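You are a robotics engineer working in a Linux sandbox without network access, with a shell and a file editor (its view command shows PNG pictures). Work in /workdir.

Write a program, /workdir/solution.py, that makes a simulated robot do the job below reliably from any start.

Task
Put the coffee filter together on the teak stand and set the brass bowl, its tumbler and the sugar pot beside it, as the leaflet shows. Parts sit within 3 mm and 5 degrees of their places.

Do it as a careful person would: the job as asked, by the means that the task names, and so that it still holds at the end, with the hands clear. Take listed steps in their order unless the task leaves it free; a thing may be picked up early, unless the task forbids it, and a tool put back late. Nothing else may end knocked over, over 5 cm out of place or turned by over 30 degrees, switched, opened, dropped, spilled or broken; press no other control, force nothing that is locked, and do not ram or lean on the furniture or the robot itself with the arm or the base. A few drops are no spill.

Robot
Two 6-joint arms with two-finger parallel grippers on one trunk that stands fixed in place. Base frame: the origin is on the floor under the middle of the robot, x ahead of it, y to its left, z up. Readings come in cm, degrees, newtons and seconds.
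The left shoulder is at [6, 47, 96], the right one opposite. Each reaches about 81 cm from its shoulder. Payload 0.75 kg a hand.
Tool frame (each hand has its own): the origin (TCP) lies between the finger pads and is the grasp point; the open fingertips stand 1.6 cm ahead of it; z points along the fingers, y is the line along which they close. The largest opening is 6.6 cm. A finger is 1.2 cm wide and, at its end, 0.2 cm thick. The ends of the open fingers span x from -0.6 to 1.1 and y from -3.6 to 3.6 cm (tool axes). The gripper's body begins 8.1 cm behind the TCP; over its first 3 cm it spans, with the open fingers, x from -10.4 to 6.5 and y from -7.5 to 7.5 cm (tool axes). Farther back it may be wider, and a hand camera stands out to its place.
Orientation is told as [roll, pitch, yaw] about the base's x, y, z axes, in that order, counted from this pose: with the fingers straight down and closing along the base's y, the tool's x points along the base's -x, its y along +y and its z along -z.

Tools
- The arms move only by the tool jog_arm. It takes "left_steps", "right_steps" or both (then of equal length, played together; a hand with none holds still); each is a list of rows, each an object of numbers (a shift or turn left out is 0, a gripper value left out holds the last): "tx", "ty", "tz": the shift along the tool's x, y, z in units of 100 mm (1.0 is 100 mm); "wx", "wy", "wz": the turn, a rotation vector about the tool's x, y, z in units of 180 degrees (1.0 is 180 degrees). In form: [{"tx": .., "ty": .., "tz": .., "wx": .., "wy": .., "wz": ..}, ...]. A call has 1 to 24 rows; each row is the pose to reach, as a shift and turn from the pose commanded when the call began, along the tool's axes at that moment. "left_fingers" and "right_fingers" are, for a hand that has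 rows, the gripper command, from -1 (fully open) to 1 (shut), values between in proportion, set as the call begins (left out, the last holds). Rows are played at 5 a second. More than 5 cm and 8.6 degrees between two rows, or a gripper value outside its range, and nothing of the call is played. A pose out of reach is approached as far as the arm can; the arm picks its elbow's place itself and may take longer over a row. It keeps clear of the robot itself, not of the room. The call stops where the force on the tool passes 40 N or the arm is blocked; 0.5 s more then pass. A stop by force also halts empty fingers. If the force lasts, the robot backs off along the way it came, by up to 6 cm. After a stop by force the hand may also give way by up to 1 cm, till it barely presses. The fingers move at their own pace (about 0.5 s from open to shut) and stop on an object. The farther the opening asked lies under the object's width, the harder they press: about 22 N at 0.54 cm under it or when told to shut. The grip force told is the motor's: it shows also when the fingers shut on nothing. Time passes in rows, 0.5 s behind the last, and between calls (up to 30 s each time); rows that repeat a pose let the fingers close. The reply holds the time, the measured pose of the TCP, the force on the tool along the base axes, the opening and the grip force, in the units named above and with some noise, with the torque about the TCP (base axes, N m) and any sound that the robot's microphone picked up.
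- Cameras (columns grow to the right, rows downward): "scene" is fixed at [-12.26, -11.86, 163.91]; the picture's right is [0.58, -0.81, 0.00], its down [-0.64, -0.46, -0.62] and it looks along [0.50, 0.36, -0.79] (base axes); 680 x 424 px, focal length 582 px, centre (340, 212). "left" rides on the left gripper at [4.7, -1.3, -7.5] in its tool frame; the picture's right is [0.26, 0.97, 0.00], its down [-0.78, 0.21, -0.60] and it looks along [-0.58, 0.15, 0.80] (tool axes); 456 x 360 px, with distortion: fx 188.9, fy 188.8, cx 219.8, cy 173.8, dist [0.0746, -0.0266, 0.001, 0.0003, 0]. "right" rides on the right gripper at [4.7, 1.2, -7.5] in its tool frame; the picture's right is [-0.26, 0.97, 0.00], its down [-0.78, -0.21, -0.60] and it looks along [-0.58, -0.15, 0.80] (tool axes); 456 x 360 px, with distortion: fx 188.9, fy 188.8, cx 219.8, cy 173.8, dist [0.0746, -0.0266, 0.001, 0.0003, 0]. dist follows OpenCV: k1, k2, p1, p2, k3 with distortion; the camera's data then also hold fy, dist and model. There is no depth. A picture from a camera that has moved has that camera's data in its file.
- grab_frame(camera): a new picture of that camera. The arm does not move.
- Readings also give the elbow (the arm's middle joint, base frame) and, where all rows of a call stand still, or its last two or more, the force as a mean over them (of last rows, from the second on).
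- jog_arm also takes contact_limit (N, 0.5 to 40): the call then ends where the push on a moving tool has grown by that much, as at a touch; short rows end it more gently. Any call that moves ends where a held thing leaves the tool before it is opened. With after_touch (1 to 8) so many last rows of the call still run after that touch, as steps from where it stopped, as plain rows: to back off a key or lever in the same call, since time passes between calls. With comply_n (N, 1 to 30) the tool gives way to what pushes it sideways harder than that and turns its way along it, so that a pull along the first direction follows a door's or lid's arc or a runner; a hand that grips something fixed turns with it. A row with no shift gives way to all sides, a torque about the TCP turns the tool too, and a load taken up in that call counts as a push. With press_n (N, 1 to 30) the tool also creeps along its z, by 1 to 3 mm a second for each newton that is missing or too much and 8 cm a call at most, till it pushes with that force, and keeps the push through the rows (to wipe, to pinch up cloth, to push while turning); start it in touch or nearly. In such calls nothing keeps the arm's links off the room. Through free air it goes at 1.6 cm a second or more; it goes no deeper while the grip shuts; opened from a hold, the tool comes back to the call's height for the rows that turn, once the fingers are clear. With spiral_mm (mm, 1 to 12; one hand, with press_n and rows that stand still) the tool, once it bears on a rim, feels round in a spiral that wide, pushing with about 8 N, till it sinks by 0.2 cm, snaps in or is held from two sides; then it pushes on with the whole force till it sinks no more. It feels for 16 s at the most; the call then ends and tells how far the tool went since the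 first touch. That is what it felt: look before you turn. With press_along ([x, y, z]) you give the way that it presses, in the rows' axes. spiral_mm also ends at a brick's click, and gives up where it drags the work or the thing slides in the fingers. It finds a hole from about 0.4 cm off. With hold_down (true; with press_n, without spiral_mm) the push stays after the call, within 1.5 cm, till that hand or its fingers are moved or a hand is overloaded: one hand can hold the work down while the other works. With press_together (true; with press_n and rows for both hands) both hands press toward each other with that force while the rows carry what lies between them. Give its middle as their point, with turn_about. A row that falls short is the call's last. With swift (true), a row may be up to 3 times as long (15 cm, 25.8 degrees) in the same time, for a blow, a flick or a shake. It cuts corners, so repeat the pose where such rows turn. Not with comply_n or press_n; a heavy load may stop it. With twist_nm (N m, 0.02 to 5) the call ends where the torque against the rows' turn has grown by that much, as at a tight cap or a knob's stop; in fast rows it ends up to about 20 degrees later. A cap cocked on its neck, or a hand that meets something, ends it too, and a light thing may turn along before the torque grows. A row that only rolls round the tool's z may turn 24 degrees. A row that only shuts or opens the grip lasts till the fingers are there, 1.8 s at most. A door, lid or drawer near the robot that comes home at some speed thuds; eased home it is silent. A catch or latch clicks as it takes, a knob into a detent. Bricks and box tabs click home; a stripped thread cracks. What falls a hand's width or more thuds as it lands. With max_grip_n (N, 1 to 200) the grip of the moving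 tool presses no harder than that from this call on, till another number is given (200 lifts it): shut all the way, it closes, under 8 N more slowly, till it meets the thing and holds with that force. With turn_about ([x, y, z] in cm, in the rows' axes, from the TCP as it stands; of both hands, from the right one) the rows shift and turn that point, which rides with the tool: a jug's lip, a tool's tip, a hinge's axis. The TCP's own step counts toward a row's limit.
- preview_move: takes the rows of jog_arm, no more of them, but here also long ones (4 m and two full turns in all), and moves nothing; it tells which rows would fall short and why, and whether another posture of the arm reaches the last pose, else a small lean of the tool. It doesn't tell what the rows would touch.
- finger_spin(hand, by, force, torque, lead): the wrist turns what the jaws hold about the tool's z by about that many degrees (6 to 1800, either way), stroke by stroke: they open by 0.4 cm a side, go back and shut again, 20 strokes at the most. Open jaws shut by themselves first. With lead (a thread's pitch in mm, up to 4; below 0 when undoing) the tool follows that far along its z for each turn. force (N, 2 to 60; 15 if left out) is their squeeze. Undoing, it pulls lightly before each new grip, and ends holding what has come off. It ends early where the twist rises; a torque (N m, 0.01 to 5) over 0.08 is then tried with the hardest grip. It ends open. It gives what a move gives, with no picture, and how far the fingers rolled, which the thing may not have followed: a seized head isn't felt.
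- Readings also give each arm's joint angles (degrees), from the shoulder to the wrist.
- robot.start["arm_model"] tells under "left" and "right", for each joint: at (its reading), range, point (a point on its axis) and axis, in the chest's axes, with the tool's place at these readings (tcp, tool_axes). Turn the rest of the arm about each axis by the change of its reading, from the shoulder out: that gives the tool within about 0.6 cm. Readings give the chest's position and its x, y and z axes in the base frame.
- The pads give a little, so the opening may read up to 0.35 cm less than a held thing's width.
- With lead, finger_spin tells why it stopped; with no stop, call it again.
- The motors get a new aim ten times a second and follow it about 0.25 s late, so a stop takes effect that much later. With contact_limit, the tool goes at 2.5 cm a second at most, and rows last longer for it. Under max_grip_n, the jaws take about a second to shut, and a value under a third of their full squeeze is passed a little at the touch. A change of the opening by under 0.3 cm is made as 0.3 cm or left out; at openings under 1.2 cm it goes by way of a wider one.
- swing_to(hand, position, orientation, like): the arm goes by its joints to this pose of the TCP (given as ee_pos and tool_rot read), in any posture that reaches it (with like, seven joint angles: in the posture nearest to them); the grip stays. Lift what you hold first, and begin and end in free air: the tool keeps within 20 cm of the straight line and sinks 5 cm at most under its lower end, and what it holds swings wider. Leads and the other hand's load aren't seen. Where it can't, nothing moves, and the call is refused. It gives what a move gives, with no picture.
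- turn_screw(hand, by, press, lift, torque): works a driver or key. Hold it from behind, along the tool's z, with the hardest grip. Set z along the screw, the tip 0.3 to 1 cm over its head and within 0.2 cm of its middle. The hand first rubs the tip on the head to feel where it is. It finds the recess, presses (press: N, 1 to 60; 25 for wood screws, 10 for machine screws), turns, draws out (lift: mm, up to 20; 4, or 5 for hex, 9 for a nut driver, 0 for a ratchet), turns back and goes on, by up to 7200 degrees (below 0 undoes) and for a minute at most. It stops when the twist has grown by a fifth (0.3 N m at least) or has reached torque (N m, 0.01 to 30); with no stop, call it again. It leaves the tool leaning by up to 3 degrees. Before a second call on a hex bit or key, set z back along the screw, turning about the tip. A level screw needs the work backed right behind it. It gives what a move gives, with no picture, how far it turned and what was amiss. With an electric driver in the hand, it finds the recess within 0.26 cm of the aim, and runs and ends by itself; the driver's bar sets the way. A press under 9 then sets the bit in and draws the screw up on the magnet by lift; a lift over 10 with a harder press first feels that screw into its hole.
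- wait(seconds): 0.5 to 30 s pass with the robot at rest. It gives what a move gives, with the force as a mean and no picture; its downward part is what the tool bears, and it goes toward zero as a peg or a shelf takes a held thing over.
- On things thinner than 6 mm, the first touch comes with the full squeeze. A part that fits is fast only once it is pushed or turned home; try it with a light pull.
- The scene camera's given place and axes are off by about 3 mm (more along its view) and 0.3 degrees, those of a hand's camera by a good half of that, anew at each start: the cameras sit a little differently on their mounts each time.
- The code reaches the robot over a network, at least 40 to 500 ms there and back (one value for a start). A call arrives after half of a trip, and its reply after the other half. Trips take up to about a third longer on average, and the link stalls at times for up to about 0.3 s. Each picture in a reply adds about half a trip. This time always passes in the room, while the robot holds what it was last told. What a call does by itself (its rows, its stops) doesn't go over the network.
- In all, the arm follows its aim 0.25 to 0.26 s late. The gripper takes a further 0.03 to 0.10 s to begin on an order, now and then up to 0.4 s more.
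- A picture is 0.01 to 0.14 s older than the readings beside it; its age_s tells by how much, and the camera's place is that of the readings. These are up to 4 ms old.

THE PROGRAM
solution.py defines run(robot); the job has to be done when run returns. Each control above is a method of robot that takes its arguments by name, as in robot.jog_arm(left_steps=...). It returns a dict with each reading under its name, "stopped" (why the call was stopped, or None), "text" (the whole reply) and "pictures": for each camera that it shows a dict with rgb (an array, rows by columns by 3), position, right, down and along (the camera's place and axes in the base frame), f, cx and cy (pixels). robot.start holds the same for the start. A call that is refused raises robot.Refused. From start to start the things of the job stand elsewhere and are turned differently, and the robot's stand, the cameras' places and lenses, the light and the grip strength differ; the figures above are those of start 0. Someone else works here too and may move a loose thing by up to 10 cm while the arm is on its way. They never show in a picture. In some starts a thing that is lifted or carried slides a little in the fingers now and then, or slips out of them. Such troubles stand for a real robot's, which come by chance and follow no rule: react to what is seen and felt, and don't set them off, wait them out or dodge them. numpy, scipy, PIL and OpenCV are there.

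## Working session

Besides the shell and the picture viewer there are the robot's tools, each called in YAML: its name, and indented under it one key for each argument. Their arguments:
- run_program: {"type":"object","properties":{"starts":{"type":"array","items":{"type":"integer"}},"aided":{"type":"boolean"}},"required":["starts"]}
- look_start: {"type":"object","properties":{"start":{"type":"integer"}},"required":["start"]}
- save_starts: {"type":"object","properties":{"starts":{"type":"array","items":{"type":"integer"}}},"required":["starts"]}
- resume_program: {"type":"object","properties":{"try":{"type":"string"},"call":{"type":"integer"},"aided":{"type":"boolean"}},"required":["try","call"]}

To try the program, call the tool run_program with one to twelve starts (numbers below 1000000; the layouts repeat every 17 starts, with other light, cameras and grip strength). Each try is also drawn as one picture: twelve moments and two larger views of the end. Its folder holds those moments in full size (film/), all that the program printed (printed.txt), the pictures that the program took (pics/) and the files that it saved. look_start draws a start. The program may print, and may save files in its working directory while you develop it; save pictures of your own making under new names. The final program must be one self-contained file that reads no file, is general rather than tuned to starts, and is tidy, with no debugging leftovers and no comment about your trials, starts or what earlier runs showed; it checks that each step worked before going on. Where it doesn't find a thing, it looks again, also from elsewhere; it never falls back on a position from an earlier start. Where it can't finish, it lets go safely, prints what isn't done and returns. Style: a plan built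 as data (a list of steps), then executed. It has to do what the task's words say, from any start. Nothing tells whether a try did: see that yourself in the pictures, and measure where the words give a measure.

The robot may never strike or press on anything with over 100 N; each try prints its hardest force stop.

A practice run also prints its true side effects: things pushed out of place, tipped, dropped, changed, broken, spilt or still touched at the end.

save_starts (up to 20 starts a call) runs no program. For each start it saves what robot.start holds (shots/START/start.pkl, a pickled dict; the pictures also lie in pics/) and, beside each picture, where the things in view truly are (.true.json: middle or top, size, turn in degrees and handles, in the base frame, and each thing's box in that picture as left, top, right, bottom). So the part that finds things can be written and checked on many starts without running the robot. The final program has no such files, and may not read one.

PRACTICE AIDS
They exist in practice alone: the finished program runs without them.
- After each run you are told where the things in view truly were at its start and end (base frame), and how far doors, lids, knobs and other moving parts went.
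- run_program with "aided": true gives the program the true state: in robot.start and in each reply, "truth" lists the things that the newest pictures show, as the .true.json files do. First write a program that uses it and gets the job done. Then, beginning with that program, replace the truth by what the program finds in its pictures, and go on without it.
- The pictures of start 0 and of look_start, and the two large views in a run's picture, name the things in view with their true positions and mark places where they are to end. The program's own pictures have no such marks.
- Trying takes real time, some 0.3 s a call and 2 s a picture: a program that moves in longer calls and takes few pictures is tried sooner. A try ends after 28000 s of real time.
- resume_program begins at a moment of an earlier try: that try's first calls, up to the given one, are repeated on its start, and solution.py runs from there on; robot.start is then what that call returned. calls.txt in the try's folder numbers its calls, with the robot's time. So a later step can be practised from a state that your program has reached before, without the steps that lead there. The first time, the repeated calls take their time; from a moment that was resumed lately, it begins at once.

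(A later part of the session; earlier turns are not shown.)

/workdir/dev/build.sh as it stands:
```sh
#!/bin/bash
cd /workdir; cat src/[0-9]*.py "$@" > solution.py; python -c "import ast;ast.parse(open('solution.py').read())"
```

```bash
cd /workdir; cat src/6_* src/7_*
```

```text
# ---------------------------------------------------------------------------------- planning

Grasp = namedtuple('Grasp', 'cost arm part load yaw')

IMPOSSIBLE = 100
cost_of = operator.itemgetter(0)

HAND = np.array([[x, y, -9.7, 1.7] for x in (-1.4, 1.4) for y in (-6, -3, 0, 3, 6)]
                + [[4.8, y, -8.9, 1.9] for y in (-1.3, 1.3)]
                + [[-8.3, 0, -10.8, 2.4], [-7.5, 0, -13, 2.4], [-4.5, 0, -12, 2.4],
                   [0, 0, -13.5, 4], [0, 0, -17, 3.5], [0, 0, -20, 3.5]])
FINGER = np.array([[0.3, 0.1, 1.2, 0.5], [0.3, 0.4, -0.2, 0.75], [0.4, 0.8, -1.8, 1.1],
                   [0.4, 1.1, -3.5, 1.5], [0.7, 1.4, -5.8, 2.1]])


def planned_hold(part, grip, lean, side):
    """The part's frame in the tool's when it is gripped with this lean, on this side."""
    axes = tool_frame([0, 0, 0, -side * grip.roll, lean, 0])[:3, :3]
    contact = grip.height * UP
    if grip.kind == 'wall':
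        lip = part.radius - grip.width / 2 - 0.11 * grip.depth
        contact += side * lip * unit(axes[:, 1] * [1, 1, 0]) - [0.4 * grip.depth * axes[0, 2], 0, 0]
    return inverse(frame(contact - axes @ grip.contact, axes))


def holding_poses(hold, place, yaws):
    """Tool poses at these yaws that have the held part upright with its foot on the place."""
    pose = tool_pose(inverse(hold))
    yaws = np.asarray(yaws, float)
    poses = np.zeros(yaws.shape + (6,)) + pose
    poses[..., :3] = place + turn((yaws - pose[5])[..., None] * UP) @ pose[:3]
    poses[..., 5] = yaws
    return poses


class Space:
    """The room that the hand has among the parts.

    The leaflet and tall kitchen things stand behind and to the left of the working area, so the
    hand keeps within that area or above them, as far as it can.
    """
    TALL, PLATFORM_TOP, PLATFORM_FRONT = 28.0, 83.0, 23.0

    def __init__(self, stand, bodies):
        self.stand, self.bodies = stand, bodies
        self.spots = np.array([[*body.place[:2], TABLE] for body in bodies.values()])
        places = carry(inverse(stand.pose), self.spots)
        self.back = STAND.half_depth + 2.5
        self.left = max(places[:, 1].max() + 3.5, STAND.half_width + 9)
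        self.front = min(places[:, 0].min(), -12) - 5

    def without(self, part):
        """The room as it will be once a part is picked up."""
        space = copy.copy(self)
        space.bodies = {other: body for other, body in self.bodies.items() if other is not part}
        return space

    def judge(self, arm, poses, opening, touching=None, load=None):
        """For each pose: room to the joint limits, gap to things, and overhang out of the area.

        The fingers may touch what stands at the place `touching`.  A `load` needs less room below
        than beside it, so that it is carried low.
        """
        joints, room = arm.joints_for(poses)
        tools, pivots = tool_frame(poses), arm.chain(joints)[1]
        balls = np.vstack([(FINGER + [0, opening / 2, 0, 0]) * [1, side, 1, 1] for side in (-1, 1)]
                          + [HAND])
        forearm = np.moveaxis(np.linspace(pivots[..., 4, :], pivots[..., 2, :], 7)[1:], 0, -2)
        hull = carry(load.pose, load.shape.hull) if load else np.zeros((0, 3))
        centres = np.concatenate([carry(tools, balls[:, :3]), forearm,
                                  carry(tools, hull) + (2 - HEADROOM) * UP], -2)
        radii = np.r_[balls[:, 3], np.full(6, 3.0), np.zeros(len(hull))]
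        local = carry(inverse(self.stand.pose), centres)
        x, y, z = np.moveaxis(local, -1, 0)
        gaps = [z, length(np.maximum(0, np.abs(local) - STAND.corner)),
                (centres[..., ::2] - [self.PLATFORM_FRONT, self.PLATFORM_TOP]).max(-1)]
        for body in self.bodies.values():
            gaps.append(body.distance(centres))
            if touching is not None and length((body.place - touching)[:2]) < 1.5:
                gaps[-1][..., :2 * len(FINGER)] = 9
        gaps = np.min(gaps, 0)
        if touching is not None:
            gaps[..., :2 * len(FINGER)] += 0.5
        beyond = np.maximum(x - self.back, np.minimum(y - self.left, x - self.front))
        overhang = np.minimum(beyond, self.TALL - z) + radii
        return room, (gaps - radii).min(-1), np.maximum(0, overhang.max(-1))

    def costs(self, arm, poses, place, rise, opening, squareness):
        """How awkward it is to work at a place in each pose and up to `rise` above it."""
        column = raised(poses, np.linspace([0], [rise], 3))
        room, gap, overhang = self.judge(arm, column, opening, place)
        room, gap, overhang = room.min(0), gap.min(0), overhang.max(0)
        askew = poses[:, 5] - bearing(self.stand.pose[:3, 0])
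        slant = 180 - tilt_of(tool_frame(poses))
        return (IMPOSSIBLE * ((room < 3) | (gap < 0.1)) + 0.1 * np.maximum(0, 12 - room)
                + 2 * np.maximum(0, 1.5 - gap) ** 2 + overhang + 0.5 * overhang ** 2
                + squareness * (askew / 45) ** 2 + (slant / 35) ** 2)

    def best_pose(self, arm, hold, place, rise, opening, squareness):
        """The lowest cost of holding something upright at a place, and the pose for that."""
        poses = holding_poses(hold, place, bearing(place - arm.shoulder) + np.arange(-120, 121, 10))
        costs = self.costs(arm, poses, place, rise, opening, squareness)
        return costs.min(), poses[costs.argmin()]

    def best_grasp(self, arms, part, sequel):
        """The cheapest grasp, where `sequel` tells the cost of going on with an arm and a load."""
        body, grasps = self.bodies[part], []
        spins = frame(np.zeros(3), turn(np.outer(np.arange(0, 360, 10), UP)))
        for arm, (rank, grip) in itertools.product(arms, enumerate(body.shape.grips)):
            for lean, side in itertools.product(body.shape.leans(grip), grip.sides):
                holds = planned_hold(body.shape, grip, lean, side) @ spins
                poses = wound(tool_pose(body.pose @ inverse(holds)), bearing(body.place - arm.shoulder))
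                costs = rank + self.costs(arm, poses, body.place, HOVER, grip.gape, 0.1)
                load, cost = Load(body.shape, grip, holds[costs.argmin()]), costs.min()
                if cost < IMPOSSIBLE:
                    cost += sequel(arm, load)[0]
                grasps.append(Grasp(cost, arm, part, load, poses[costs.argmin(), 5]))
        return min(grasps, key=cost_of)

    def free_spots(self, shape):
        """Places, at and beside those where parts first stood, that have room for this one."""
        spots = (self.spots[:, None] + np.vstack([np.zeros(3), ring(2.5, 0, 4)[:-1]])).reshape(-1, 3)
        beyond = np.abs(carry(inverse(self.stand.pose), spots)) - STAND.corner
        gaps = [length(np.maximum(0, beyond)), spots[:, 0] - self.PLATFORM_FRONT]
        gaps += [body.distance(spots + 2.5 * UP) for body in self.bodies.values()]
        gaps = np.min(gaps, 0) - shape.radius
        return spots[gaps >= min(2, gaps.max())]

    def best_spot(self, near, arm, load):
        """The lowest cost of standing a load on a free spot near a place, and the pose for that.

        It may be left leaning, but better so little that it falls upright by itself.
        """
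        shape, lean = load.shape, 180 - tilt_of(load.pose)
        axis = unit(np.cross(UP, load.pose[2, :3]))
        steep = np.degrees(np.arctan(shape.profile[0, 0] / shape.height))
        best = (np.inf, None)
        for tilt in np.arange(max(0, lean - 65), lean + 5, 7.5):
            level = load.pose @ inverse(shape.tipped(tilt, axis))
            risk = min((tilt / steep) ** 4, 20)
            for spot in self.free_spots(shape):
                extra = risk + 0.05 * length(spot - near)
                if extra < best[0]:
                    cost, pose = self.best_pose(arm, level, spot, HEADROOM, load.grip.slack, 0)
                    best = min(best, (cost + extra, pose), key=cost_of)
        return best

    def route(self, arm, goal, opening):
        """Waypoints to a pose, as low and as direct as the things on the way allow."""
        ends = np.array([arm.pose(), goal])
        _, gaps, overhangs = self.judge(arm, ends, opening, load=arm.held)
        floor, options = ends[:, 2].max(), []
        for height in np.arange(floor, max(floor, 111) + 0.1, 1.5):
            for inward in (0, 4, 9):
                tops = ends.copy()
                tops[:, :2] -= inward * unit(ends[:, :2] - arm.shoulder[:2])
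                tops[:, 2] = height
                poses = spaced([ends[0], *tops, goal], 2)
                room, gap, overhang = self.judge(arm, poses, opening, load=arm.held)
                needed = (gaps + 0.4 * length(poses[:, None, :2] - ends[:, :2])).min(1).clip(max=2)
                fault = (IMPOSSIBLE * (room.min() < 2) + 5 * max(0, (needed - gap).max() - 0.2)
                         + 3 * max(0, overhang.max() - overhangs.max() - 0.2))
                if fault == 0:
                    return [*tops, goal]
                options.append((fault + 0.01 * (height + inward), [*tops, goal]))
        return min(options, key=cost_of)[1]


# --------------------------------------------------------------------------------- workplace

class Workplace:
    """What is known of the table, and the ways of looking that keep it up to date."""
    # Viewpoints as (arm, x and y from the stand's middle, height, yaw).
    SURVEY = [(1, -7, -14, 30, 0), (1, -7, 0, 27, 20), (0, -7, 12, 30, 0), (0, -7, -4, 27, -20),
              (0, -14, 16, 31, 25), (0, 0, 8, 33, -40), (1, -14, -18, 31, -25), (1, 0, -8, 33, 40)]
    # Spreads of the pose: of the stand, which slides easily, and of parts.
    CREEP = [0.06, 0.06, 0, 0, 0, 0.15]
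    STANDING = [0.4, 0.4, 0.02, 0, 0, 0]
    PERCHED = [0.3, 0.3, 0.3, 3, 3, 0]
    SEATED = [0.05, 0.05, 0.02, 0, 0, 0]

    def __init__(self, robot):
        self.robot = robot
        self.arms = [Arm(robot, 'left'), Arm(robot, 'right')]
        self.stand, self.space, self.working = None, None, None
        self.bodies, self.seated, self.mistakes = {}, set(), []

    def grab(self, camera):
        return Picture(self.robot.grab_frame(camera=camera)['pictures'][camera])

    def snap(self, arm):
        """A picture from the hand, placed by the arm's estimate and with the fingers masked."""
        picture, fingers = self.grab(arm.side), Fingers(arm.opening)
        arm.forget_play()
        if arm.opening > WIDE_OPEN - 0.1 and not arm.mount_known:
            fit = EdgeFit(picture, fingers, lambda errors: inverse(arm.camera_on_tool(errors)))
            result = fit.solve(arm.errors, arm.covariance)
            if fit.match > 0.45:
                (arm.errors, arm.covariance), arm.mount_known = result, True
        for finger, side in enumerate((-1, 1)):
            for hull in fingers.hulls(side):
                picture.hide(carry(inverse(arm.camera_on_tool(arm.errors)), hull), finger)
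        picture.pose = arm.camera(arm.errors)
        return picture

    def measure(self, arm, picture, parts=()):
        """Fits the load, the stand and the parts, which corrects the arm too; returns the fits."""
        bodies = [body for body in (arm.held, self.stand) if body]
        bodies += [self.bodies[part] for part in parts]
        spreads = np.concatenate([body.spread for body in bodies])
        values = np.r_[arm.errors, np.zeros(len(spreads))]
        covariance = block_diag(arm.covariance, np.diag(spreads ** 2))

        def pose(values, body):
            if body not in bodies:
                return body.pose
            return body.moved(values[..., 30 + 6 * bodies.index(body):][..., :6])

        def view(values, body):
            if body is arm.held:
                return inverse(arm.camera_on_tool(values[..., :30])) @ pose(values, body)
            seen = inverse(arm.camera(values[..., :30]))
            if body.shape in self.seated:
                seen = seen @ pose(values, self.stand) @ inverse(self.stand.pose)
            return seen @ pose(values, body)

        fits = {}
        for body in bodies:
            blockers = [(other.shape, view(values, other))
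                        for other in (arm.held, *self.bodies.values()) if other not in (None, body)]
            fit = fits[body.shape] = EdgeFit(picture, body.shape, partial(view, body=body),
                                             blockers, body if body is arm.held else None)
            result = fit.solve(values, covariance)
            if fit.match > 0.4:
                values, covariance = result
        arm.errors, arm.covariance = values[:30], covariance[:30, :30]
        picture.pose = arm.camera(arm.errors)
        for body in bodies:
            if body is not self.stand:
                body.pose = pose(values, body)
        self.shift_stand(pose(values, self.stand))
        return fits

    def sight(self, arm, part):
        """Measures a part that should lie under the hand."""
        body = self.bodies[part]
        expected = body.place
        fits = self.measure(arm, self.snap(arm), [part])
        match = fits[body.shape].match
        note('sight', part.name, told(fits), body.place, tilt_of(body.pose), length(body.place - expected))
        if match < 0.42:
            self.mistakes.append(body)
        if match < 0.42 or length(body.place - expected) > 1:
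            raise Trouble(f'the {part.name} is not where it was')

    def shift_stand(self, pose):
        for part in self.seated:
            self.bodies[part].pose = pose @ inverse(self.stand.pose) @ self.bodies[part].pose
        self.stand.pose = pose

    def draw_back(self, arm):
        """Brings the hand from wherever it starts to its parking place, keeping it high."""
        outward = arm.pose()[:2] - arm.shoulder[:2]
        near = arm.parking.copy()
        near[:2] = arm.shoulder[:2] + 22 * unit(outward)
        near[5] = bearing(outward) / 2
        arm.move(near, arm.parking, opening=WIDE_OPEN)

    def go(self, arm, goal, opening=None):
        """Travels to a pose over the table, with the other arm out of the way."""
        if self.working is not arm:
            self.park()
            self.working = arm
            arm.move(arm.gate, opening=opening)
        waypoints = self.space.route(arm, goal, opening or arm.opening) if self.space else [goal]
        arm.move(*waypoints, opening=opening)

    def park(self):
        arm = self.working
        if arm:
            self.go(arm, arm.gate)
            arm.move(arm.parking)
            self.working = None

    def view(self, arm, place, height, yaw=0):
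        """A picture of the place from as steeply above as the arm reaches, clear of the fingers."""
        pitches, shares = np.mgrid[10:-50:-10, 1:0.4:-0.1].T.reshape(-1, 2).T
        poses = np.array([[0, 0, TABLE + height, 0, pitch, yaw] for pitch in pitches], float)
        tools = tool_frame(poses)
        eyes, sights = (tools @ arm.mount)[:, :3, 3], tools[:, :3, :3] @ [-0.21, 0, 1]
        poses[:, :2] = (arm.shoulder + np.outer(shares, place - arm.shoulder)
                        - eyes - sights * (place[2] - eyes[:, 2:]) / sights[:, 2:])[:, :2]
        self.go(arm, poses[(arm.joints_for(poses)[1] > 6).argmax()], WIDE_OPEN)
        return self.snap(arm)

    def stand_in(self, picture, spread=(1, 1, 1, 3, 3, 3)):
        """The stand's pose as a picture shows it, or None."""
        best, room = (0.55, None), inverse(picture.pose)
        for _, guess in stand_guesses(picture)[:3]:
            blockers = [(part, room @ guess @ inverse(self.stand.pose) @ body.pose
                         if part in self.seated else room @ body.pose)
                        for part, body in self.bodies.items()]
            fit = EdgeFit(picture, STAND, lambda steps: room @ guess @ nudge(steps), blockers)
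            step, _ = fit.solve(np.zeros(6), np.diag(spread) ** 2)
            if fit.count > 120 and fit.match > best[0]:
                best = (fit.match, guess @ nudge(step))
        return best[1]

    def find_stand(self):
        """Finds the stand with the scene camera or, failing that, with a hand's."""
        pose = self.stand_in(self.grab('scene'), [1, 1, 0, 0, 0, 3])
        for arm, (x, y) in itertools.product(self.arms, ((46, 8), (52, 0), (42, 20), (42, -12))):
            if pose is None:
                pose = self.stand_in(self.view(arm, np.array([x, y * arm.sign, TABLE + 3]), 32))
        if pose is None:
            raise Trouble('the stand is not to be seen')
        self.stand = Body(STAND, flat_on_table(pose), self.CREEP)

    def locate(self, arm, picture):
        """Finds from the stand where a picture was taken; tells whether that worked."""
        seen = None if arm.anchored else self.stand_in(picture)
        if seen is not None:
            ends = np.array([[0, -STAND.half_width, 0], [0, STAND.half_width, 0]])
            moved = length(carry(seen, ends) - carry(self.stand.pose, ends)).max()
            if self.space and moved > 2:
                self.shift_stand(flat_on_table(seen))
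            arm.anchor(self.stand.pose @ inverse(seen) @ picture.pose)
        arm.anchored = self.measure(arm, picture)[STAND].match > 0.5
        return arm.anchored

    def likeness(self, pictures, part, level):
        """How much every place looks like the part; less so where it was looked for in vain."""
        scores, shares = np.sum([likeness(picture, part, level) for picture in pictures], 0)
        return scores / np.maximum(shares + 0.1, 1) - sum(
            0.15 * (length(TopView.grid - body.place[:2]) < 1.5)
            for body in self.mistakes if body.shape is part)

    def recognise(self, pictures, parts):
        """Places the parts where the pictures agree on them, the surest first; returns the rest."""
        x, y, _ = np.moveaxis(carry(inverse(self.stand.pose), TopView.points(0)), -1, 0)
        on_stand = (np.abs(x) < STAND.half_depth) & (np.abs(y) < STAND.half_width)
        maps = {part: np.where(on_stand, self.likeness(pictures, part, STAND.height),
                               self.likeness(pictures, part, 0)) for part in parts}
        taken = [body for part, body in self.bodies.items() if part not in parts]
        while maps:
            for (part, scores), body in itertools.product(maps.items(), taken):
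                apart = 0.7 * (part.radius + body.shape.radius)
                scores[length(TopView.grid - body.place[:2]) < apart] = -1
            part = max(maps, key=lambda part: maps[part].max() - part.sure)
            if maps[part].max() < part.sure:
                break
            cell = np.unravel_index(maps.pop(part).argmax(), on_stand.shape)
            level, spread = (STAND.height, self.PERCHED) if on_stand[cell] else (0, self.STANDING)
            self.bodies[part] = Body(part, frame(TopView.points(level)[cell]), spread)
            taken = [self.bodies[part]]
        return list(maps)

    def survey(self, parts):
        """Looks from one viewpoint after the other until all the parts are recognised."""
        pictures, missing = [], parts
        for count, (side, x, y, height, yaw) in enumerate(self.SURVEY):
            arm = self.arms[side]
            picture = self.view(arm, carry(self.stand.pose, np.array([[x, y, 3]]))[0], height, yaw)
            if self.locate(arm, picture):
                pictures.append(picture)
            if count % 2 and count > 2 and len(pictures) > 1:
                missing = self.recognise(pictures, parts)
                if not missing and all(arm.anchored for arm in self.arms):
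                    break
        note('survey', len(pictures), [part.name for part in missing])
        if len(pictures) < 2:
            self.stand = None if self.space is None else self.stand
            raise Trouble('the stand is not to be seen from the hands')
        self.space = self.space or Space(self.stand, self.bodies)
```

```bash
cd /workdir; cat src/8_* src/9_*
```

```text
# ---------------------------------------------------------------------------------- handling

class Handling(Workplace):
    """Picks parts up, carries them and lets them go, checking every move."""

    def __init__(self, robot):
        super().__init__(robot)
        self.grasp, self.lifted = None, set()

    def grasp_pose(self, height):
        """The pose of the chosen grasp, so far short of the part as it was last measured."""
        _, _, part, load, yaw = self.grasp
        body = self.bodies[part]
        way = body.pose[:3, 2] if body.shape is part else UP
        return wound(tool_pose(frame(height * way) @ body.pose @ inverse(load.pose)), yaw)

    def reach_for(self, part, sequel):
        """Chooses a grasp and brings the open fingers just over the part, measuring it twice."""
        grasp = self.space.best_grasp(self.arms, part, sequel)
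        if grasp.cost > IMPOSSIBLE:
            raise Trouble(f'no grasp serves for the {part.name}')
        self.grasp, arm = grasp, grasp.arm
        note('grasp', part.name, grasp.cost, arm.side, grasp.load.grip.height, self.grasp_pose(0))
        self.go(arm, self.grasp_pose(max(HOVER, grasp.load.clearance + 1)), WIDE_OPEN)
        self.sight(arm, part)
        arm.settle(self.grasp_pose(grasp.load.clearance), 0.15, 2)
        self.sight(arm, part)
        return arm

    def pick_up(self):
        _, arm, part, planned, _ = self.grasp
        arm.grip(planned.grip.gape)
        arm.settle(self.grasp_pose(planned.clearance), 0.1, 2)
        miss = arm.settle(self.grasp_pose(0), 0.12, 3)
        note('at grasp', miss)
        if miss > 0.5:
            raise Trouble(f'the fingers did not get round the {part.name}')
        arm.grip(0)
        if not planned.grip.fits(arm.opening):
            raise Trouble(f'the fingers did not close on the {part.name}')
        hold = inverse(arm.tool()) @ self.bodies.pop(part).pose
        hold[1, 3] = planned.place[1]
        arm.held = Load(planned.shape, planned.grip, hold)
        self.lifted.add(part)
        arm.move(raised(arm.pose(), 2.0), pace=1.0)
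        self.check_load(arm)

    def check_load(self, arm, seats=()):
        """Measures how the load sits in the hand and where the hand is; returns the fits."""
        load = arm.held
        if not load.grip.fits(arm.opening):
            raise Trouble(f'the {load.shape.name} is not properly in the hand')
        fits = self.measure(arm, self.snap(arm), seats)
        note('load', told(fits), (arm.tool() @ load.pose)[:3, 3], tilt_of(arm.tool() @ load.pose), load.place, arm.opening)
        if fits[load.shape].refuted:
            raise Trouble(f'the {load.shape.name} is not seen in the hand')
        load.match = min(load.match, fits[load.shape].match)
        return fits

    def has_slid(self, arm):
        """Looks whether the load has slid in the fingers, and if so follows it."""
        load, before, eye = arm.held, arm.held.pose, inverse(arm.camera_on_tool(arm.errors))
        slides = load.grip.slides(load.grasped, -arm.tool()[2, :3])
        if not arm.loaded:
            raise Trouble(f'the {load.shape.name} has slipped out')
        if arm.opening < load.grip.width / 2:
            load.pose = slides[-1]
        else:
            picture, best = self.snap(arm), 0.4
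            for pose in (before, *slides):
                body = Load(load.shape, load.grip, pose)
                fit = EdgeFit(picture, load.shape, lambda steps: eye @ body.moved(steps), held=body)
                step, _ = fit.solve(np.zeros(6), np.diag(body.spread) ** 2)
                if fit.match > best:
                    best, load.pose = fit.match + 0.03, body.moved(step)
                if pose is before and fit.match > 0.85 * load.match:
                    break
                note('   slide?', fit.match, fit.count, body.moved(step)[:3, 3], tilt_of(arm.tool() @ body.moved(step)))
        return length(carry(load.pose - before, load.shape.hull)).max() > 0.7

    def bring(self, arm, choose, rise):
        """Carries the load to `rise` over a pose, which it chooses anew if the load slides.

        A load that has slid would drag, so it is looked at every few cm.
        """
        for _ in range(4):
            pose = choose(arm, arm.held)[1]
            route = self.space.route(arm, raised(pose, rise), arm.opening)
            for stop in stops([arm.pose(), *route], 3.5):
                arm.move(stop, pace=2.0)
                if self.has_slid(arm):
                    note('SLID', arm.held.place, arm.opening)
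                    break
            else:
                return pose
        raise Trouble(f'the {arm.held.shape.name} keeps sliding')

    def let_go(self):
        """Opens the fingers a little and draws them back, clear of the part."""
        _, arm, part, planned, _ = self.grasp
        if arm.loaded:
            self.bodies[part] = Body(part, frame((arm.tool() @ arm.held.pose)[:3, 3]), self.PERCHED)
        arm.grip(max(planned.grip.slack, arm.opening))
        arm.held = self.grasp = None
        back = -arm.tool()[:3, 2]
        arm.move(arm.pose() + np.r_[back, 0, 0, 0] * planned.clearance / max(back[2], 0.6), pace=1.5)

    def set_aside(self, arm):
        """Lowers the load onto a free spot, as upright as its hold allows."""
        self.has_slid(arm)
        pose = self.bring(arm, partial(self.space.best_spot, arm.pose()[:3]), HEADROOM)
        note('aside', pose, tilt_of(tool_frame(pose) @ arm.held.pose))
        arm.lower(pose, HEADROOM)

    def stand_up(self, part):
        """Picks up a part that has fallen over and sets it upright."""
        self.reach_for(part, partial(self.space.without(part).best_spot, self.bodies[part].place))
        self.pick_up()
        self.free_hand()

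    def free_hand(self):
        """Sets aside what is still in the hand, and draws the fingers back."""
        if self.grasp:
            for _ in range(2):
                with suppress(Trouble):
                    if self.grasp.arm.loaded:
                        self.set_aside(self.grasp.arm)
                    break
            self.let_go()


# --------------------------------------------------------------------------------------- job

class Job(Handling):
    """Carries out a plan, looking round anew and trying again after every setback."""
    SETBACKS = 8
    # Where a part is tried, from the middle of its seat, until it goes in.
    TRIALS = [np.zeros(3), np.zeros(3), *ring(0.15, 0, 4)[:-1]]

    def __init__(self, robot, plan):
        super().__init__(robot)
        self.plan = plan

    def undone(self):
        return [step for step in self.plan if step.part not in self.seated]

    def goal(self, step):
        """Where the part's foot is to end: a seat that doesn't guide it counts only by half."""
        y = STAND.recesses[step.recess][0]
        place = carry(self.stand.pose, np.array([[0, y, step.level]]))[0]
        if step.seat:
            place[:2] += (1 if step.depth else 0.5) * (self.bodies[step.seat].place - place)[:2]
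        return place

    def rise(self, step):
        """How far above its goal a part is first held: a seat's rim is given a wide berth."""
        if step.seat:
            return self.bodies[step.seat].place[2] + step.seat.height + 3 - self.goal(step)[2]
        return step.depth + HEADROOM

    def fits_seat(self, step, pose):
        off = pose[:3, 3] - self.goal(step)
        if length(off) < 2: note('   off', off, tilt_of(pose))
        return (abs(off[2]) < max(0.28, 0.12 * step.depth) and tilt_of(pose) < 3.5
                and length(off[:2]) < (0.35 if step.depth else 0.17))

    def approve(self, step):
        """Counts a part that was just sighted as seated if it is."""
        part, body = step.part, self.bodies[step.part]
        middle = body.place + part.rings[0][1] * (body.pose[:3, 2] - UP)
        if self.fits_seat(step, frame(middle, body.pose[:3, :3])):
            self.bodies[part] = Body(part, frame(np.r_[middle[:2], self.goal(step)[2]]), self.SEATED)
            self.seated.add(part)
        return part in self.seated

    def seating(self, step, arm, load):
        """The lowest cost of seating a load, and the pose for that."""
        return self.space.without(step.part).best_pose(
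            arm, load.pose, self.goal(step), self.rise(step), load.grip.slack, 0.5)

    def sure_seating(self, step, arm, load):
        cost, pose = self.seating(step, arm, load)
        if cost > IMPOSSIBLE or tilt_of(inverse(load.grasped) @ load.pose) > 15:
            raise Trouble(f'the {step.part.name} cannot be seated as it is held')
        return cost, pose

    def check_over_seat(self, arm, step):
        """Measures the load and its seat in one picture, and tells the load's frame."""
        if self.check_load(arm, [step.seat] if step.seat else [])[STAND].refuted:
            raise Trouble('the stand is not where it was')
        return arm.tool() @ arm.held.pose

    def put_down(self, arm, step):
        """Carries the load to its seat and lowers it, trying round the middle till it goes in."""
        def over(offset):
            return holding_poses(arm.held.pose, self.goal(step) + offset, yaw)

        yaw = self.bring(arm, partial(self.sure_seating, step), self.rise(step))[5]
        self.check_over_seat(arm, step)
        drift, start = np.zeros(3), step.depth + 0.35
        for trial in self.TRIALS:
            aim = trial * bool(step.depth) - drift
            arm.settle(over(aim + start * UP), 0.15, 2, arm.held.place)
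            self.check_over_seat(arm, step)
            miss = arm.settle(over(aim + start * UP), 0.06, 6, arm.held.place)
            arm.lower(over(aim), start)
            now = self.check_over_seat(arm, step)
            note('seat', miss, aim)
            if self.fits_seat(step, now):
                return
            drift = 0.5 * np.clip(now[:3, 3] - self.goal(step) - aim, -0.2, 0.2) * [1, 1, 0]
        raise Trouble(f'the {step.part.name} does not go into its seat')

    def place(self, step):
        """One step of the plan."""
        if step.part not in self.bodies:
            raise Trouble(f'the {step.part.name} is not to be seen')
        if self.bodies[step.part].shape is not step.part:
            self.stand_up(step.part)
            raise Trouble(f'the {step.part.name} had to be stood up')
        arm = self.reach_for(step.part, partial(self.seating, step))
        if not self.approve(step):
            self.pick_up()
            self.put_down(arm, step)
            self.let_go()
            self.sight(arm, step.part)
            if not self.approve(step):
                raise Trouble(f'the {step.part.name} does not sit right')

    def view_goal(self, step):
        """A picture from straight over a step's goal, and the arm that took it."""
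        goal, arm = self.goal(step), self.working or self.arms[0]
        if length((goal - arm.shoulder)[:2]) > 66:
            arm = min(self.arms, key=lambda arm: length(goal - arm.shoulder))
        picture = self.view(arm, goal + step.part.height * UP, 25)
        self.locate(arm, picture)
        return arm, picture

    def found_at_goal(self, step):
        """Looks for a part at its goal, seated or not."""
        part, (arm, picture) = step.part, self.view_goal(step)
        near = length(TopView.grid - self.goal(step)[:2]) < 1.5
        scores = np.where(near, self.likeness([picture], part, step.level), -1)
        note('inspect', part.name, arm.anchored, scores.max())
        if not arm.anchored or scores.max() < 0.75 * part.sure:
            return False
        cell = np.unravel_index(scores.argmax(), scores.shape)
        self.bodies[part] = Body(part, frame(TopView.points(step.level)[cell]), self.PERCHED)
        fits = self.measure(arm, picture, [part])
        note('   ', told(fits))
        if fits[part].match < 0.5:
            del self.bodies[part]
        return part in self.bodies

    def review(self):
        """Looks at the topmost seated part in each recess; tells whether all are still there."""
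        before = len(self.seated)
        for recess in reversed(STAND.recesses):
            for step in reversed(self.plan):
                if step.recess == recess and step.part in self.seated:
                    fits = self.measure(*self.view_goal(step), [step.part])
                    note('review', told(fits))
                    if not fits[step.part].refuted:
                        break
                    self.seated.remove(step.part)
        return len(self.seated) == before

    def look_round(self):
        """Finds out how everything stands, at the start and after a setback."""
        self.free_hand()
        if self.stand is None:
            for arm in self.arms[::-1]:
                self.draw_back(arm)
            self.working = None
            self.find_stand()
        for arm in self.arms:
            arm.doubt()
        step = self.undone()[0]
        if step.part in self.lifted:
            if self.found_at_goal(step):
                return
            self.review()
        self.survey([step.part for step in self.undone()])

    def carry_out(self):
        setbacks, unsure = Counter(), True
        while self.undone() and max(setbacks.values(), default=0) < self.SETBACKS:
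            try:
                if unsure:
                    self.look_round()
                unsure = False
                self.place(self.undone()[0])
                if not self.undone() and not self.review():
                    raise Trouble('a part is no longer in its place')
            except (Trouble, self.robot.Refused) as trouble:
                print(f'Setback: {trouble}')
                note('SETBACK', trouble)
                setbacks[len(self.undone())] += 1
                unsure = True
        try:
            self.free_hand()
            self.park()
        except (Trouble, self.robot.Refused) as trouble:
            print(f'The hand could not be drawn clear: {trouble}')
        undone = ', '.join(step.part.name for step in self.undone())
        print(f'Not done: {undone}' if undone else 'All parts are in their places.')


def told(fits):
    return ' '.join(f'{shape.name[:5]} {fit.match:.2f}/{fit.count}' for shape, fit in fits.items())


def note(*items):
    print(*(np.round(item, 2) if isinstance(item, (float, np.ndarray)) else item for item in items))


def run(robot):
    Job(robot, PLAN).carry_out()
```

```bash
cd /workdir/dev; cat q1.py; echo ------; cat q2.py; echo -----; cat fl.py; echo ----; cat logger.py; echo ----; cat x3.py; echo ---; cat dumpf.py; ls fallen; cat ed.py; cat /tmp/e.py | head -20
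```

```text
from fl import *
seen=set()
def lying(sh,xy,heading,level=0,spread=(1,1,.15,1,1,10)):
    t=sh.tipped(sh.tilt,[0,1,0]); c=carry(t,np.array([[0,0,sh.height/2]]))[0]
    pose=frame(np.r_[xy,TABLE+level],turn(UP*heading))@frame(-c*[1,1,0])@t
    return Body(sh,pose,spread,np.r_[xy,TABLE+level+c[2]])
fs={}
for f in sorted(glob.glob('fallen/*')): fs.setdefault((f.rsplit('_',1)[0],pickle.load(open(f,'rb'))['bad'][0]),f)
for f in list(fs.values())[int(sys.argv[1])::2]:
    key=f.rsplit('_',1)[0]; job,pics,part,centre,t=case(f)
    if (key,part) in seen or t['tilt']<50: continue
    seen.add((key,part)); sh=part.toppled; h=lying(sh,[0,0],0).pivot[2]-TABLE
    sc=0; share=0
    for p in pics:
        v=TopView(p,h); d=np.hypot(*v.offsets(6.5)); c=v.colours[sh.colour]
        sc=sc+v.mean(c,d<2)-.6*v.mean(c,(d>4.5)&(d<6)); share=share+v.mean(1,d<2)
    m=sc/np.maximum(share+.1,1)
    x,y,_=np.moveaxis(carry(inverse(job.stand.pose),TopView.points(0)),-1,0)
    m[(x<-20)|(x>8)|(y<-26)|(y>28)]=-1
    for b in job.bodies.values(): m[length(TopView.grid-b.place[:2])<b.shape.radius+1.5]=-1
    print(key,part.name)
    for k in range(6):
        cell=np.unravel_index(m.argmax(),m.shape); xy=TopView.grid[cell]; val=m[cell]
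        if val<.1: break
        m[length(TopView.grid-xy)<4]=-1; res=[]; t0=time.time()
        for hd in range(0,360,30):
            b=lying(sh,xy,hd); near=[o for o in job.bodies.values() if length(o.place[:2]-xy)<15]
            fit=JointFit(pics,b,near); st,_=fit.solve(np.zeros(6),np.diag(b.spread)**2,((1,.3),))
            P=b.moved(st); res.append((fit.match,fit.count,bearing(P[:3,2]),length(carry(P,np.array([[0,0,sh.height/2]]))[0]-centre)))
        res.sort(reverse=True)
        print(f'  blob {val:.2f} off {length(xy-centre[:2]):4.1f} t{time.time()-t0:.0f}',' | '.join('%.2f/%d h%.0f e%.1f'%r for r in res[:4]))
------
exec(open('q1.py').read().split('fs={}')[0])
fs=sorted(glob.glob('fallen/*'))
for f in fs[int(sys.argv[1])::2]:
    job,pics,part,centre,t=case(f)
    if t['tilt']<50: continue
    sh=part.toppled; res=[]
    for hd in range(0,360,30):
        b=lying(sh,centre[:2],hd); near=[o for o in job.bodies.values() if length(o.place-centre)<15]
        fit=JointFit(pics,b,near); st,_=fit.solve(np.zeros(6),np.diag(b.spread)**2,((1,.3),))
        res.append((fit.match,fit.count,b.moved(st)))
    m,c,P=max(res,key=lambda r:r[0]); out=[]
    for p in pics:
        eye=carry(inverse(P),p.pose[None,:3,3])[0]
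        for z,sg in ((0,-1),(sh.height,1)):
            pts=ring(.5*sh.radius,z,8)[:-1]; facing=sg*unit(eye-[0,0,z])[2]
            seen=carry(inverse(p.pose)@P,pts); px=p.pixels(seen)[None]; ok=p.shows(px)[0]
            for o in near: ok&=~o.shape.hides(carry(inverse(o.pose)@P,pts),carry(inverse(o.pose),p.pose[None,:3,3])[0],.2)
            if facing>.15 and ok.sum()>4:
                r,g,bl=np.median(sample(p.rgb,px)[0][ok],0); out.append(f"{'top' if sg>0 else 'foot'} c{facing:.1f} w{(r-bl)/(max(r,bl)+3):.2f} r-g{(r-g)/(r+3):.2f} g{g:.0f}")
    print(f[7:-4],part.name,'%.2f/%d h%.0f'%(m,c,bearing(P[:3,2])),np.round(sorted([r[0] for r in res])[::-1][:5],2),'\n    ',' | '.join(out))
-----
from off import *
BY={p.name:p for p in PARTS}
def case(f):
    C=pickle.load(open(f,'rb')); job=Job(Fake(0),PLAN); job.stand=Body(STAND,C['stand'],job.CREEP)
    job.bodies={BY[n]:Body(BY[n],p,job.STANDING) for n,p in C['bodies'].items() if n not in C['missing']}
    job.seated={BY[n] for n in C['seated']}
    full=layout(int(C['start'].split('start')[1])%17); job.space=full.space; job.space.stand=job.stand; job.space.bodies=job.bodies
    pics=[]
    for d in C['pictures']:
        p=Picture.__new__(Picture); vars(p).update(d); p.rgb=p.rgb.astype(np.float32); p.tone=cv2.GaussianBlur(np.sqrt(p.rgb+4),(0,0),.6); pics.append(p)
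    part=BY[C['bad'][0]]; t=C['truth'][NAMES[part]]
    centre=np.array(t['centre'])+np.r_[job.stand.place[:2]-full.stand.place[:2],0]
    return job,pics,part,centre,t
----

import pickle as _pk, traceback as _tb
class _Log:
    def __init__(s, robot):
        s._r=robot; s.start=robot.start; s.Refused=robot.Refused; s.calls=[]
    def __getattr__(s, name):
        def call(**kw):
            try: r=getattr(s._r,name)(**kw)
            except s.Refused as e:
                s.calls.append((name,kw,{'refused':str(e)})); raise
            k=dict(r); k['pictures']={c:{a:b for a,b in p.items() if a!='rgb'} for c,p in r.get('pictures',{}).items()}
            s.calls.append((name,kw,k)); return r
        return call
_run=run
_notes=[]; _LOG=[]
def note(*items): _notes.append(f'{len(_LOG[0].calls)} '+' '.join(str(np.round(i,2) if isinstance(i,(float,np.ndarray)) else i) for i in items))
np.set_printoptions(suppress=True,linewidth=200)
def run(robot):
    log=_Log(robot); _LOG.append(log)
    try: _run(log)
    except Exception: print(_tb.format_exc())
    finally: open('notes.txt','w').write('\n'.join(_notes)); _pk.dump(dict(start=robot.start,calls=log.calls),open('log.pkl','wb'))
----

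_NAMES=dict(zip([s.part for s in PLAN],['empty lower pot','upper coffee pot','coffee plunger','filter lid','brass bowl','brass tumbler','sugar pot']))
def _truth(log,name):
    for n,k,r in reversed(log.calls):
        for t in r.get('truth') or []:
            if t['name']==name: return t
class _Drop(Job):
    """Practice only: opens the fingers once per part somewhere on its way, to try the recovery."""
    def bring(self,arm,choose,rise):
        part=arm.held.shape
        if part in self.todo:
            self.todo.remove(part)
            way=spaced([arm.pose(),*self.space.route(arm,raised(choose(),rise),arm.opening)],2.5)
            k=self.rng.integers(2,len(way)); arm.move(*way[:k+1])
            t0=_truth(self.robot,_NAMES[part])
            with suppress(Trouble): arm.grip(min(6.6,arm.opening+2.5))
            arm.grip(0); self.robot.wait(seconds=2); t=_truth(self.robot,_NAMES[part]); S=self.stand.place
            print('DROP',len(self.robot.calls),part.name,np.round(t0['centre']-S,1),'->',np.round(t['centre']-S,1),t['tilt'])
            if t['tilt']>30 and self.skip:
                self.free_hand()
                with suppress(Trouble): self.survey([part])
                for yaw in (0,40):
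                    with suppress(Trouble): self.view(arm,np.array(t['centre']),16,yaw)
                group=[s for s in self.plan if s.part is part][0]
                self.plan=[s for s in self.plan if s.part in self.seated or not (s.part is part or (s.recess==group.recess and part in (LOWER_POT,UPPER_POT,BOWL)))]
                self.bodies[part]=Body(part,frame(np.r_[t['centre'][:2],TABLE]),self.STANDING)
                raise Trouble('skipped')
        return super().bring(arm,choose,rise)
def _run(robot):
    job=_Drop(robot,PLAN); job.rng=np.random.default_rng(int(robot.start['pictures']['scene']['rgb'].sum())); job.skip=True; job.SETBACKS=4
    job.todo=[s.part for s in PLAN if job.rng.random()<(.6 if s.part in (LOWER_POT,UPPER_POT) else 1)]
    job.carry_out()
---
"""python dumpf.py RUN...: replays with the run's own code and saves each survey that missed a part"""
from lib import *
import os,io,contextlib
for run in sys.argv[1:]:
    R=Replay(run); ns={'__name__':'x'}; exec(open(R.D['dir']+'/solution.py').read(),ns)
    W=ns['Workplace']; rec=W.recognise; last={}
    def recognise(self,pictures,parts):
        out=rec(self,pictures,parts); T={}
        for n,k,r in R.D['calls'][max(0,R.i-40):R.i]: T.update(things(r.get('truth') or []))
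        bad=[p.name for p in parts if T.get(NAMES[[q for q in PARTS if q.name==p.name][0]],{}).get('tilt',0)>25]
        if bad:
            key=id(pictures); last.setdefault(key,[R.i,pictures])
            pickle.dump(dict(pictures=[dict(vars(p),tone=None,rgb=p.rgb.astype('uint8')) for p in pictures],stand=self.stand.pose,bodies={p.name:b.pose for p,b in self.bodies.items()},seated=[p.name for p in self.seated],parts=[p.name for p in parts],missing=[p.name for p in out],bad=bad,truth=T,start=run),open(f'fallen/{run}_{last[key][0]}.pkl','wb'))
            print(run,R.i,len(pictures),'bad',bad,'missing',[p.name for p in out],file=sys.stderr)
        return out
    W.recognise=recognise
    log=ns['_Log'](R); ns.get('_LOG',[]).append(log)
    try:
        with contextlib.redirect_stdout(io.StringIO()): ns['_run'](log)
    except End as e: print(run,e)
015_start11_216.pkl
015_start11_241.pkl
015_start11_266.pkl
015_start11_291.pkl
015_start11_316.pkl
016_start111_106.pkl
016_start111_137.pkl
016_start111_168.pkl
016_start111_199.pkl
016_start111_230.pkl
020_start11_112.pkl
020_start11_50.pkl
020_start11_81.pkl
020_start1_117.pkl
020_start1_51.pkl
020_start1_84.pkl
020_start2_189.pkl
020_start2_49.pkl
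020_start4_136.pkl
020_start4_168.pkl
020_start4_200.pkl
020_start6_182.pkl
020_start6_49.pkl
020_start8_80.pkl
020_start9_111.pkl
020_start9_81.pkl
def sub(f,a,b):
    import glob
    f=glob.glob(f'/workdir/src/{f}_*.py')[0] if isinstance(f,int) else f
    s=open(f).read(); assert s.count(a)==1,(f,a,s.count(a)); open(f,'w').write(s.replace(a,b))
import sys; sys.path.insert(0,'/workdir/dev')
from ed import sub
def between(f,a,b,new):
    import glob
    f=glob.glob(f'/workdir/src/{f}_*.py')[0]; s=open(f).read(); assert s.count(a)==1,(a,s.count(a)); i=s.index(a); j=s.index(b,i) if b else len(s); open(f,'w').write(s[:i]+new+s[j:])
# geometry
sub(1,'import itertools\n','import copy\nimport itertools\n')
sub(1,'HEADROOM = 3.5\n','HEADROOM = 1.2\n')
sub(1,'''    rotation = Rotation.from_matrix(matrix[:3, :3] @ FINGERS_DOWN)
    return np.r_[matrix[:3, 3], rotation.as_euler('xyz', degrees=True)]
''','''    flat = Rotation.from_matrix(matrix[..., :3, :3].reshape(-1, 3, 3) @ FINGERS_DOWN)
    places = matrix[..., :3, 3]
    return np.concatenate([places, flat.as_euler('xyz', degrees=True).reshape(places.shape)], -1)


def wound(poses, yaw):
    """The same poses with their yaws counted to within half a turn of this one."""
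    return poses + np.multiply.outer(np.round((yaw - poses[..., 5]) / 360), [0, 0, 0, 0, 0, 360])
''')
sub(1,'np.clip(matrix[2, 2], -1, 1)','np.clip(matrix[..., 2, 2], -1, 1)')
```

```bash
cd /workdir; dev/build.sh dev/logger.py; wc -l solution.py; cat dev/lib.py; cat dev/off.py; cat dev/ev.py; cat dev/p1.py
```

```text
1593 solution.py
import glob,pickle,sys,json
sys.path.insert(0,'/workdir/dev')
from mont import montage
for f in sorted(glob.glob('/workdir/src/[0-9]*.py')): exec(compile(open(f).read(),f,'exec'))
PARTS=[st.part for st in PLAN]
NAMES=dict(zip(PARTS,['empty lower pot','upper coffee pot','coffee plunger','filter lid','brass bowl','brass tumbler','sugar pot']))
np.set_printoptions(precision=2,suppress=True,linewidth=200)
_solve=EdgeFit.solve
def _keep(self,values,cov,*a):
    out=_solve(self,values,cov,*a); self.v0,self.c0,self.out=values,cov,out; return out
EdgeFit.solve=_keep
def overlay(fits,s=2,gamma=.7):
    fits=list(fits.values()) if isinstance(fits,dict) else [fits]; p=fits[0].picture
    im=cv2.resize(((p.rgb/255.)**gamma*255*(0.6+0.4*p.clear.min(-1)[...,None])).astype('uint8'),None,fx=s,fy=s,interpolation=cv2.INTER_CUBIC)
    for fit in fits:
        root=np.zeros((len(fit.v0),1)); fit.linearise(fit.out[0],root)
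        if not len(fit.at): continue
        fit.refine(1.5,np.zeros(1))
        for u,k in zip(fit.at,fit.support):
            cv2.circle(im,tuple(((u+0.5)*s-0.5).round().astype(int)),1,(0,255,0) if k>0 else (255,0,255),-1)
    return im
def things(t):
    t=t['things'] if isinstance(t,dict) else t
    return {x['name']:x for x in t}
def load(run):
    d=run if run.startswith('/') else glob.glob(f'/workdir/runs/{run}')[0]
    D=pickle.load(open(d+'/log.pkl','rb')); D['dir']=d
    return D
def pic_data(D,i):
    name,kw,r=D['calls'][i]; c=kw['camera']; p=dict(r['pictures'][c]); k=sum(x[0]=='grab_frame' for x in D['calls'][:i]); p['rgb']=cv2.imread(sorted(glob.glob(D['dir']+'/pics/*.png'),key=lambda f:int(f.split('/')[-1].split('_')[0]))[3+k])[...,::-1].copy(); return p
class End(BaseException): pass
class Replay:
    class Refused(Exception): pass
    def __init__(s,run): s.D=load(run); s.start=s.D['start']; s.i=0
    def __getattr__(s,name):
        def call(**kw):
            if s.i>=len(s.D['calls']): raise End('log ends')
            n,k,r=s.D['calls'][s.i]
            if n!=name: raise End(f'diverged at {s.i}: {n} vs {name}')
            r=dict(r)
            if n=='grab_frame': r['pictures']={k['camera']:pic_data(s.D,s.i)}
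            s.i+=1
            if 'refused' in r: raise s.Refused(r['refused'])
            return r
        return call
from lib import *
import time
class Fake:
    class Refused(Exception): pass
    def __init__(s,k): s.start=pickle.load(open(f'/workdir/shots/{k}/start.pkl','rb'))
def layout(k):
    job=Job(Fake(k),PLAN); T={}
    for c in ('left','right','scene'): T.update(things(json.load(open(f'/workdir/shots/{k}/pics/000_{c}.true.json'))))
    S=np.array(T['teak coffee stand']['centre']); S[2]=TABLE
    nominal=dict(zip(PARTS,[(-1,19.5),(-13,18.5),(-13,9.5),(-13,0),(-.5,-20.5),(-13,-9),(-13,-19)]))
    job.stand=Body(STAND,frame(S),job.CREEP)
    for p,n in NAMES.items(): job.bodies[p]=Body(p,frame(np.r_[T[n]['centre'][:2] if n in T else S[:2]+nominal[p],TABLE]),job.STANDING)
    job.space=Space(job.stand,job.bodies); return job
def seat(job,step):
    job.bodies[step.part]=Body(step.part,frame(job.goal(step)),job.SEATED); job.seated.add(step.part)
"""python ev.py RUN [from to]: per call: arm pose, opening and true changes"""
from lib import *
D=load(sys.argv[1]); lo,hi=(map(int,sys.argv[2:4]) if len(sys.argv)>2 else (0,0))
last={k:v for k,v in things(D['start']['truth']).items()}
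short=lambda k:k.split()[-1] if 'pot' not in k else k.split()[-2 if 'empty' in k else 0]
for i,(n,kw,r) in enumerate(D['calls'],1):
    ch=[]
    for k,v in things(r.get('truth') or []).items():
        if 'round' in k: continue
        if k in last and (length(np.subtract(v['centre'],last[k]['centre']))>.15 or abs(v.get('tilt',0)-last[k].get('tilt',0))>2):
            if lo<=i<=hi or k not in NAMES.values(): ch.append(f"{short(k)}{v['centre']}t{v.get('tilt')}y{v['yaw']:.0f}")
            last[k]=v
        last.setdefault(k,v)
    s=kw.get('hand') or kw.get('camera') or ('left' if 'left_steps' in kw else 'right')
    if lo<=i<=hi or ch:
        print(i,n[:4],s[0],*([r[s+'_ee_pos'],np.round(r[s+'_tool_rot']).astype(int),r[s+'_opening'],'F%.0f'%length(r[s+'_contact_force'])] if s+'_ee_pos' in r else []),*ch,(r.get('stopped') or '')[:60])
from off import *
for k in map(int,sys.argv[1:]):
    job=layout(k); out=[]; t=time.time()
    for step in PLAN:
        p=step.part; g=job.space.best_grasp(job.arms,p,partial(job.seating,step)); arm=g.arm
        job.grasp=g; pose=job.grasp_pose(2); arm.joints=arm.joints_for(pose)[0]; arm.held=g.load; del job.bodies[p]
        c,goal=job.seating(step,arm,g.load); w=job.space.route(arm,raised(goal,job.rise(step)),g.load.grip.width)
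        foot=(tool_frame(w[0])@g.load.pose)[2,3]-TABLE
        out.append(f'{g.cost:4.1f}{arm.side[0]}{pose[4]:4.0f}{pose[5]:4.0f} r{g.load.shape.grips.index(g.load.grip)} h{foot:4.1f}'); arm.held=None; seat(job,step)
    print(f'{k:2}','|'.join(out),f'{time.time()-t:.0f}s')
```

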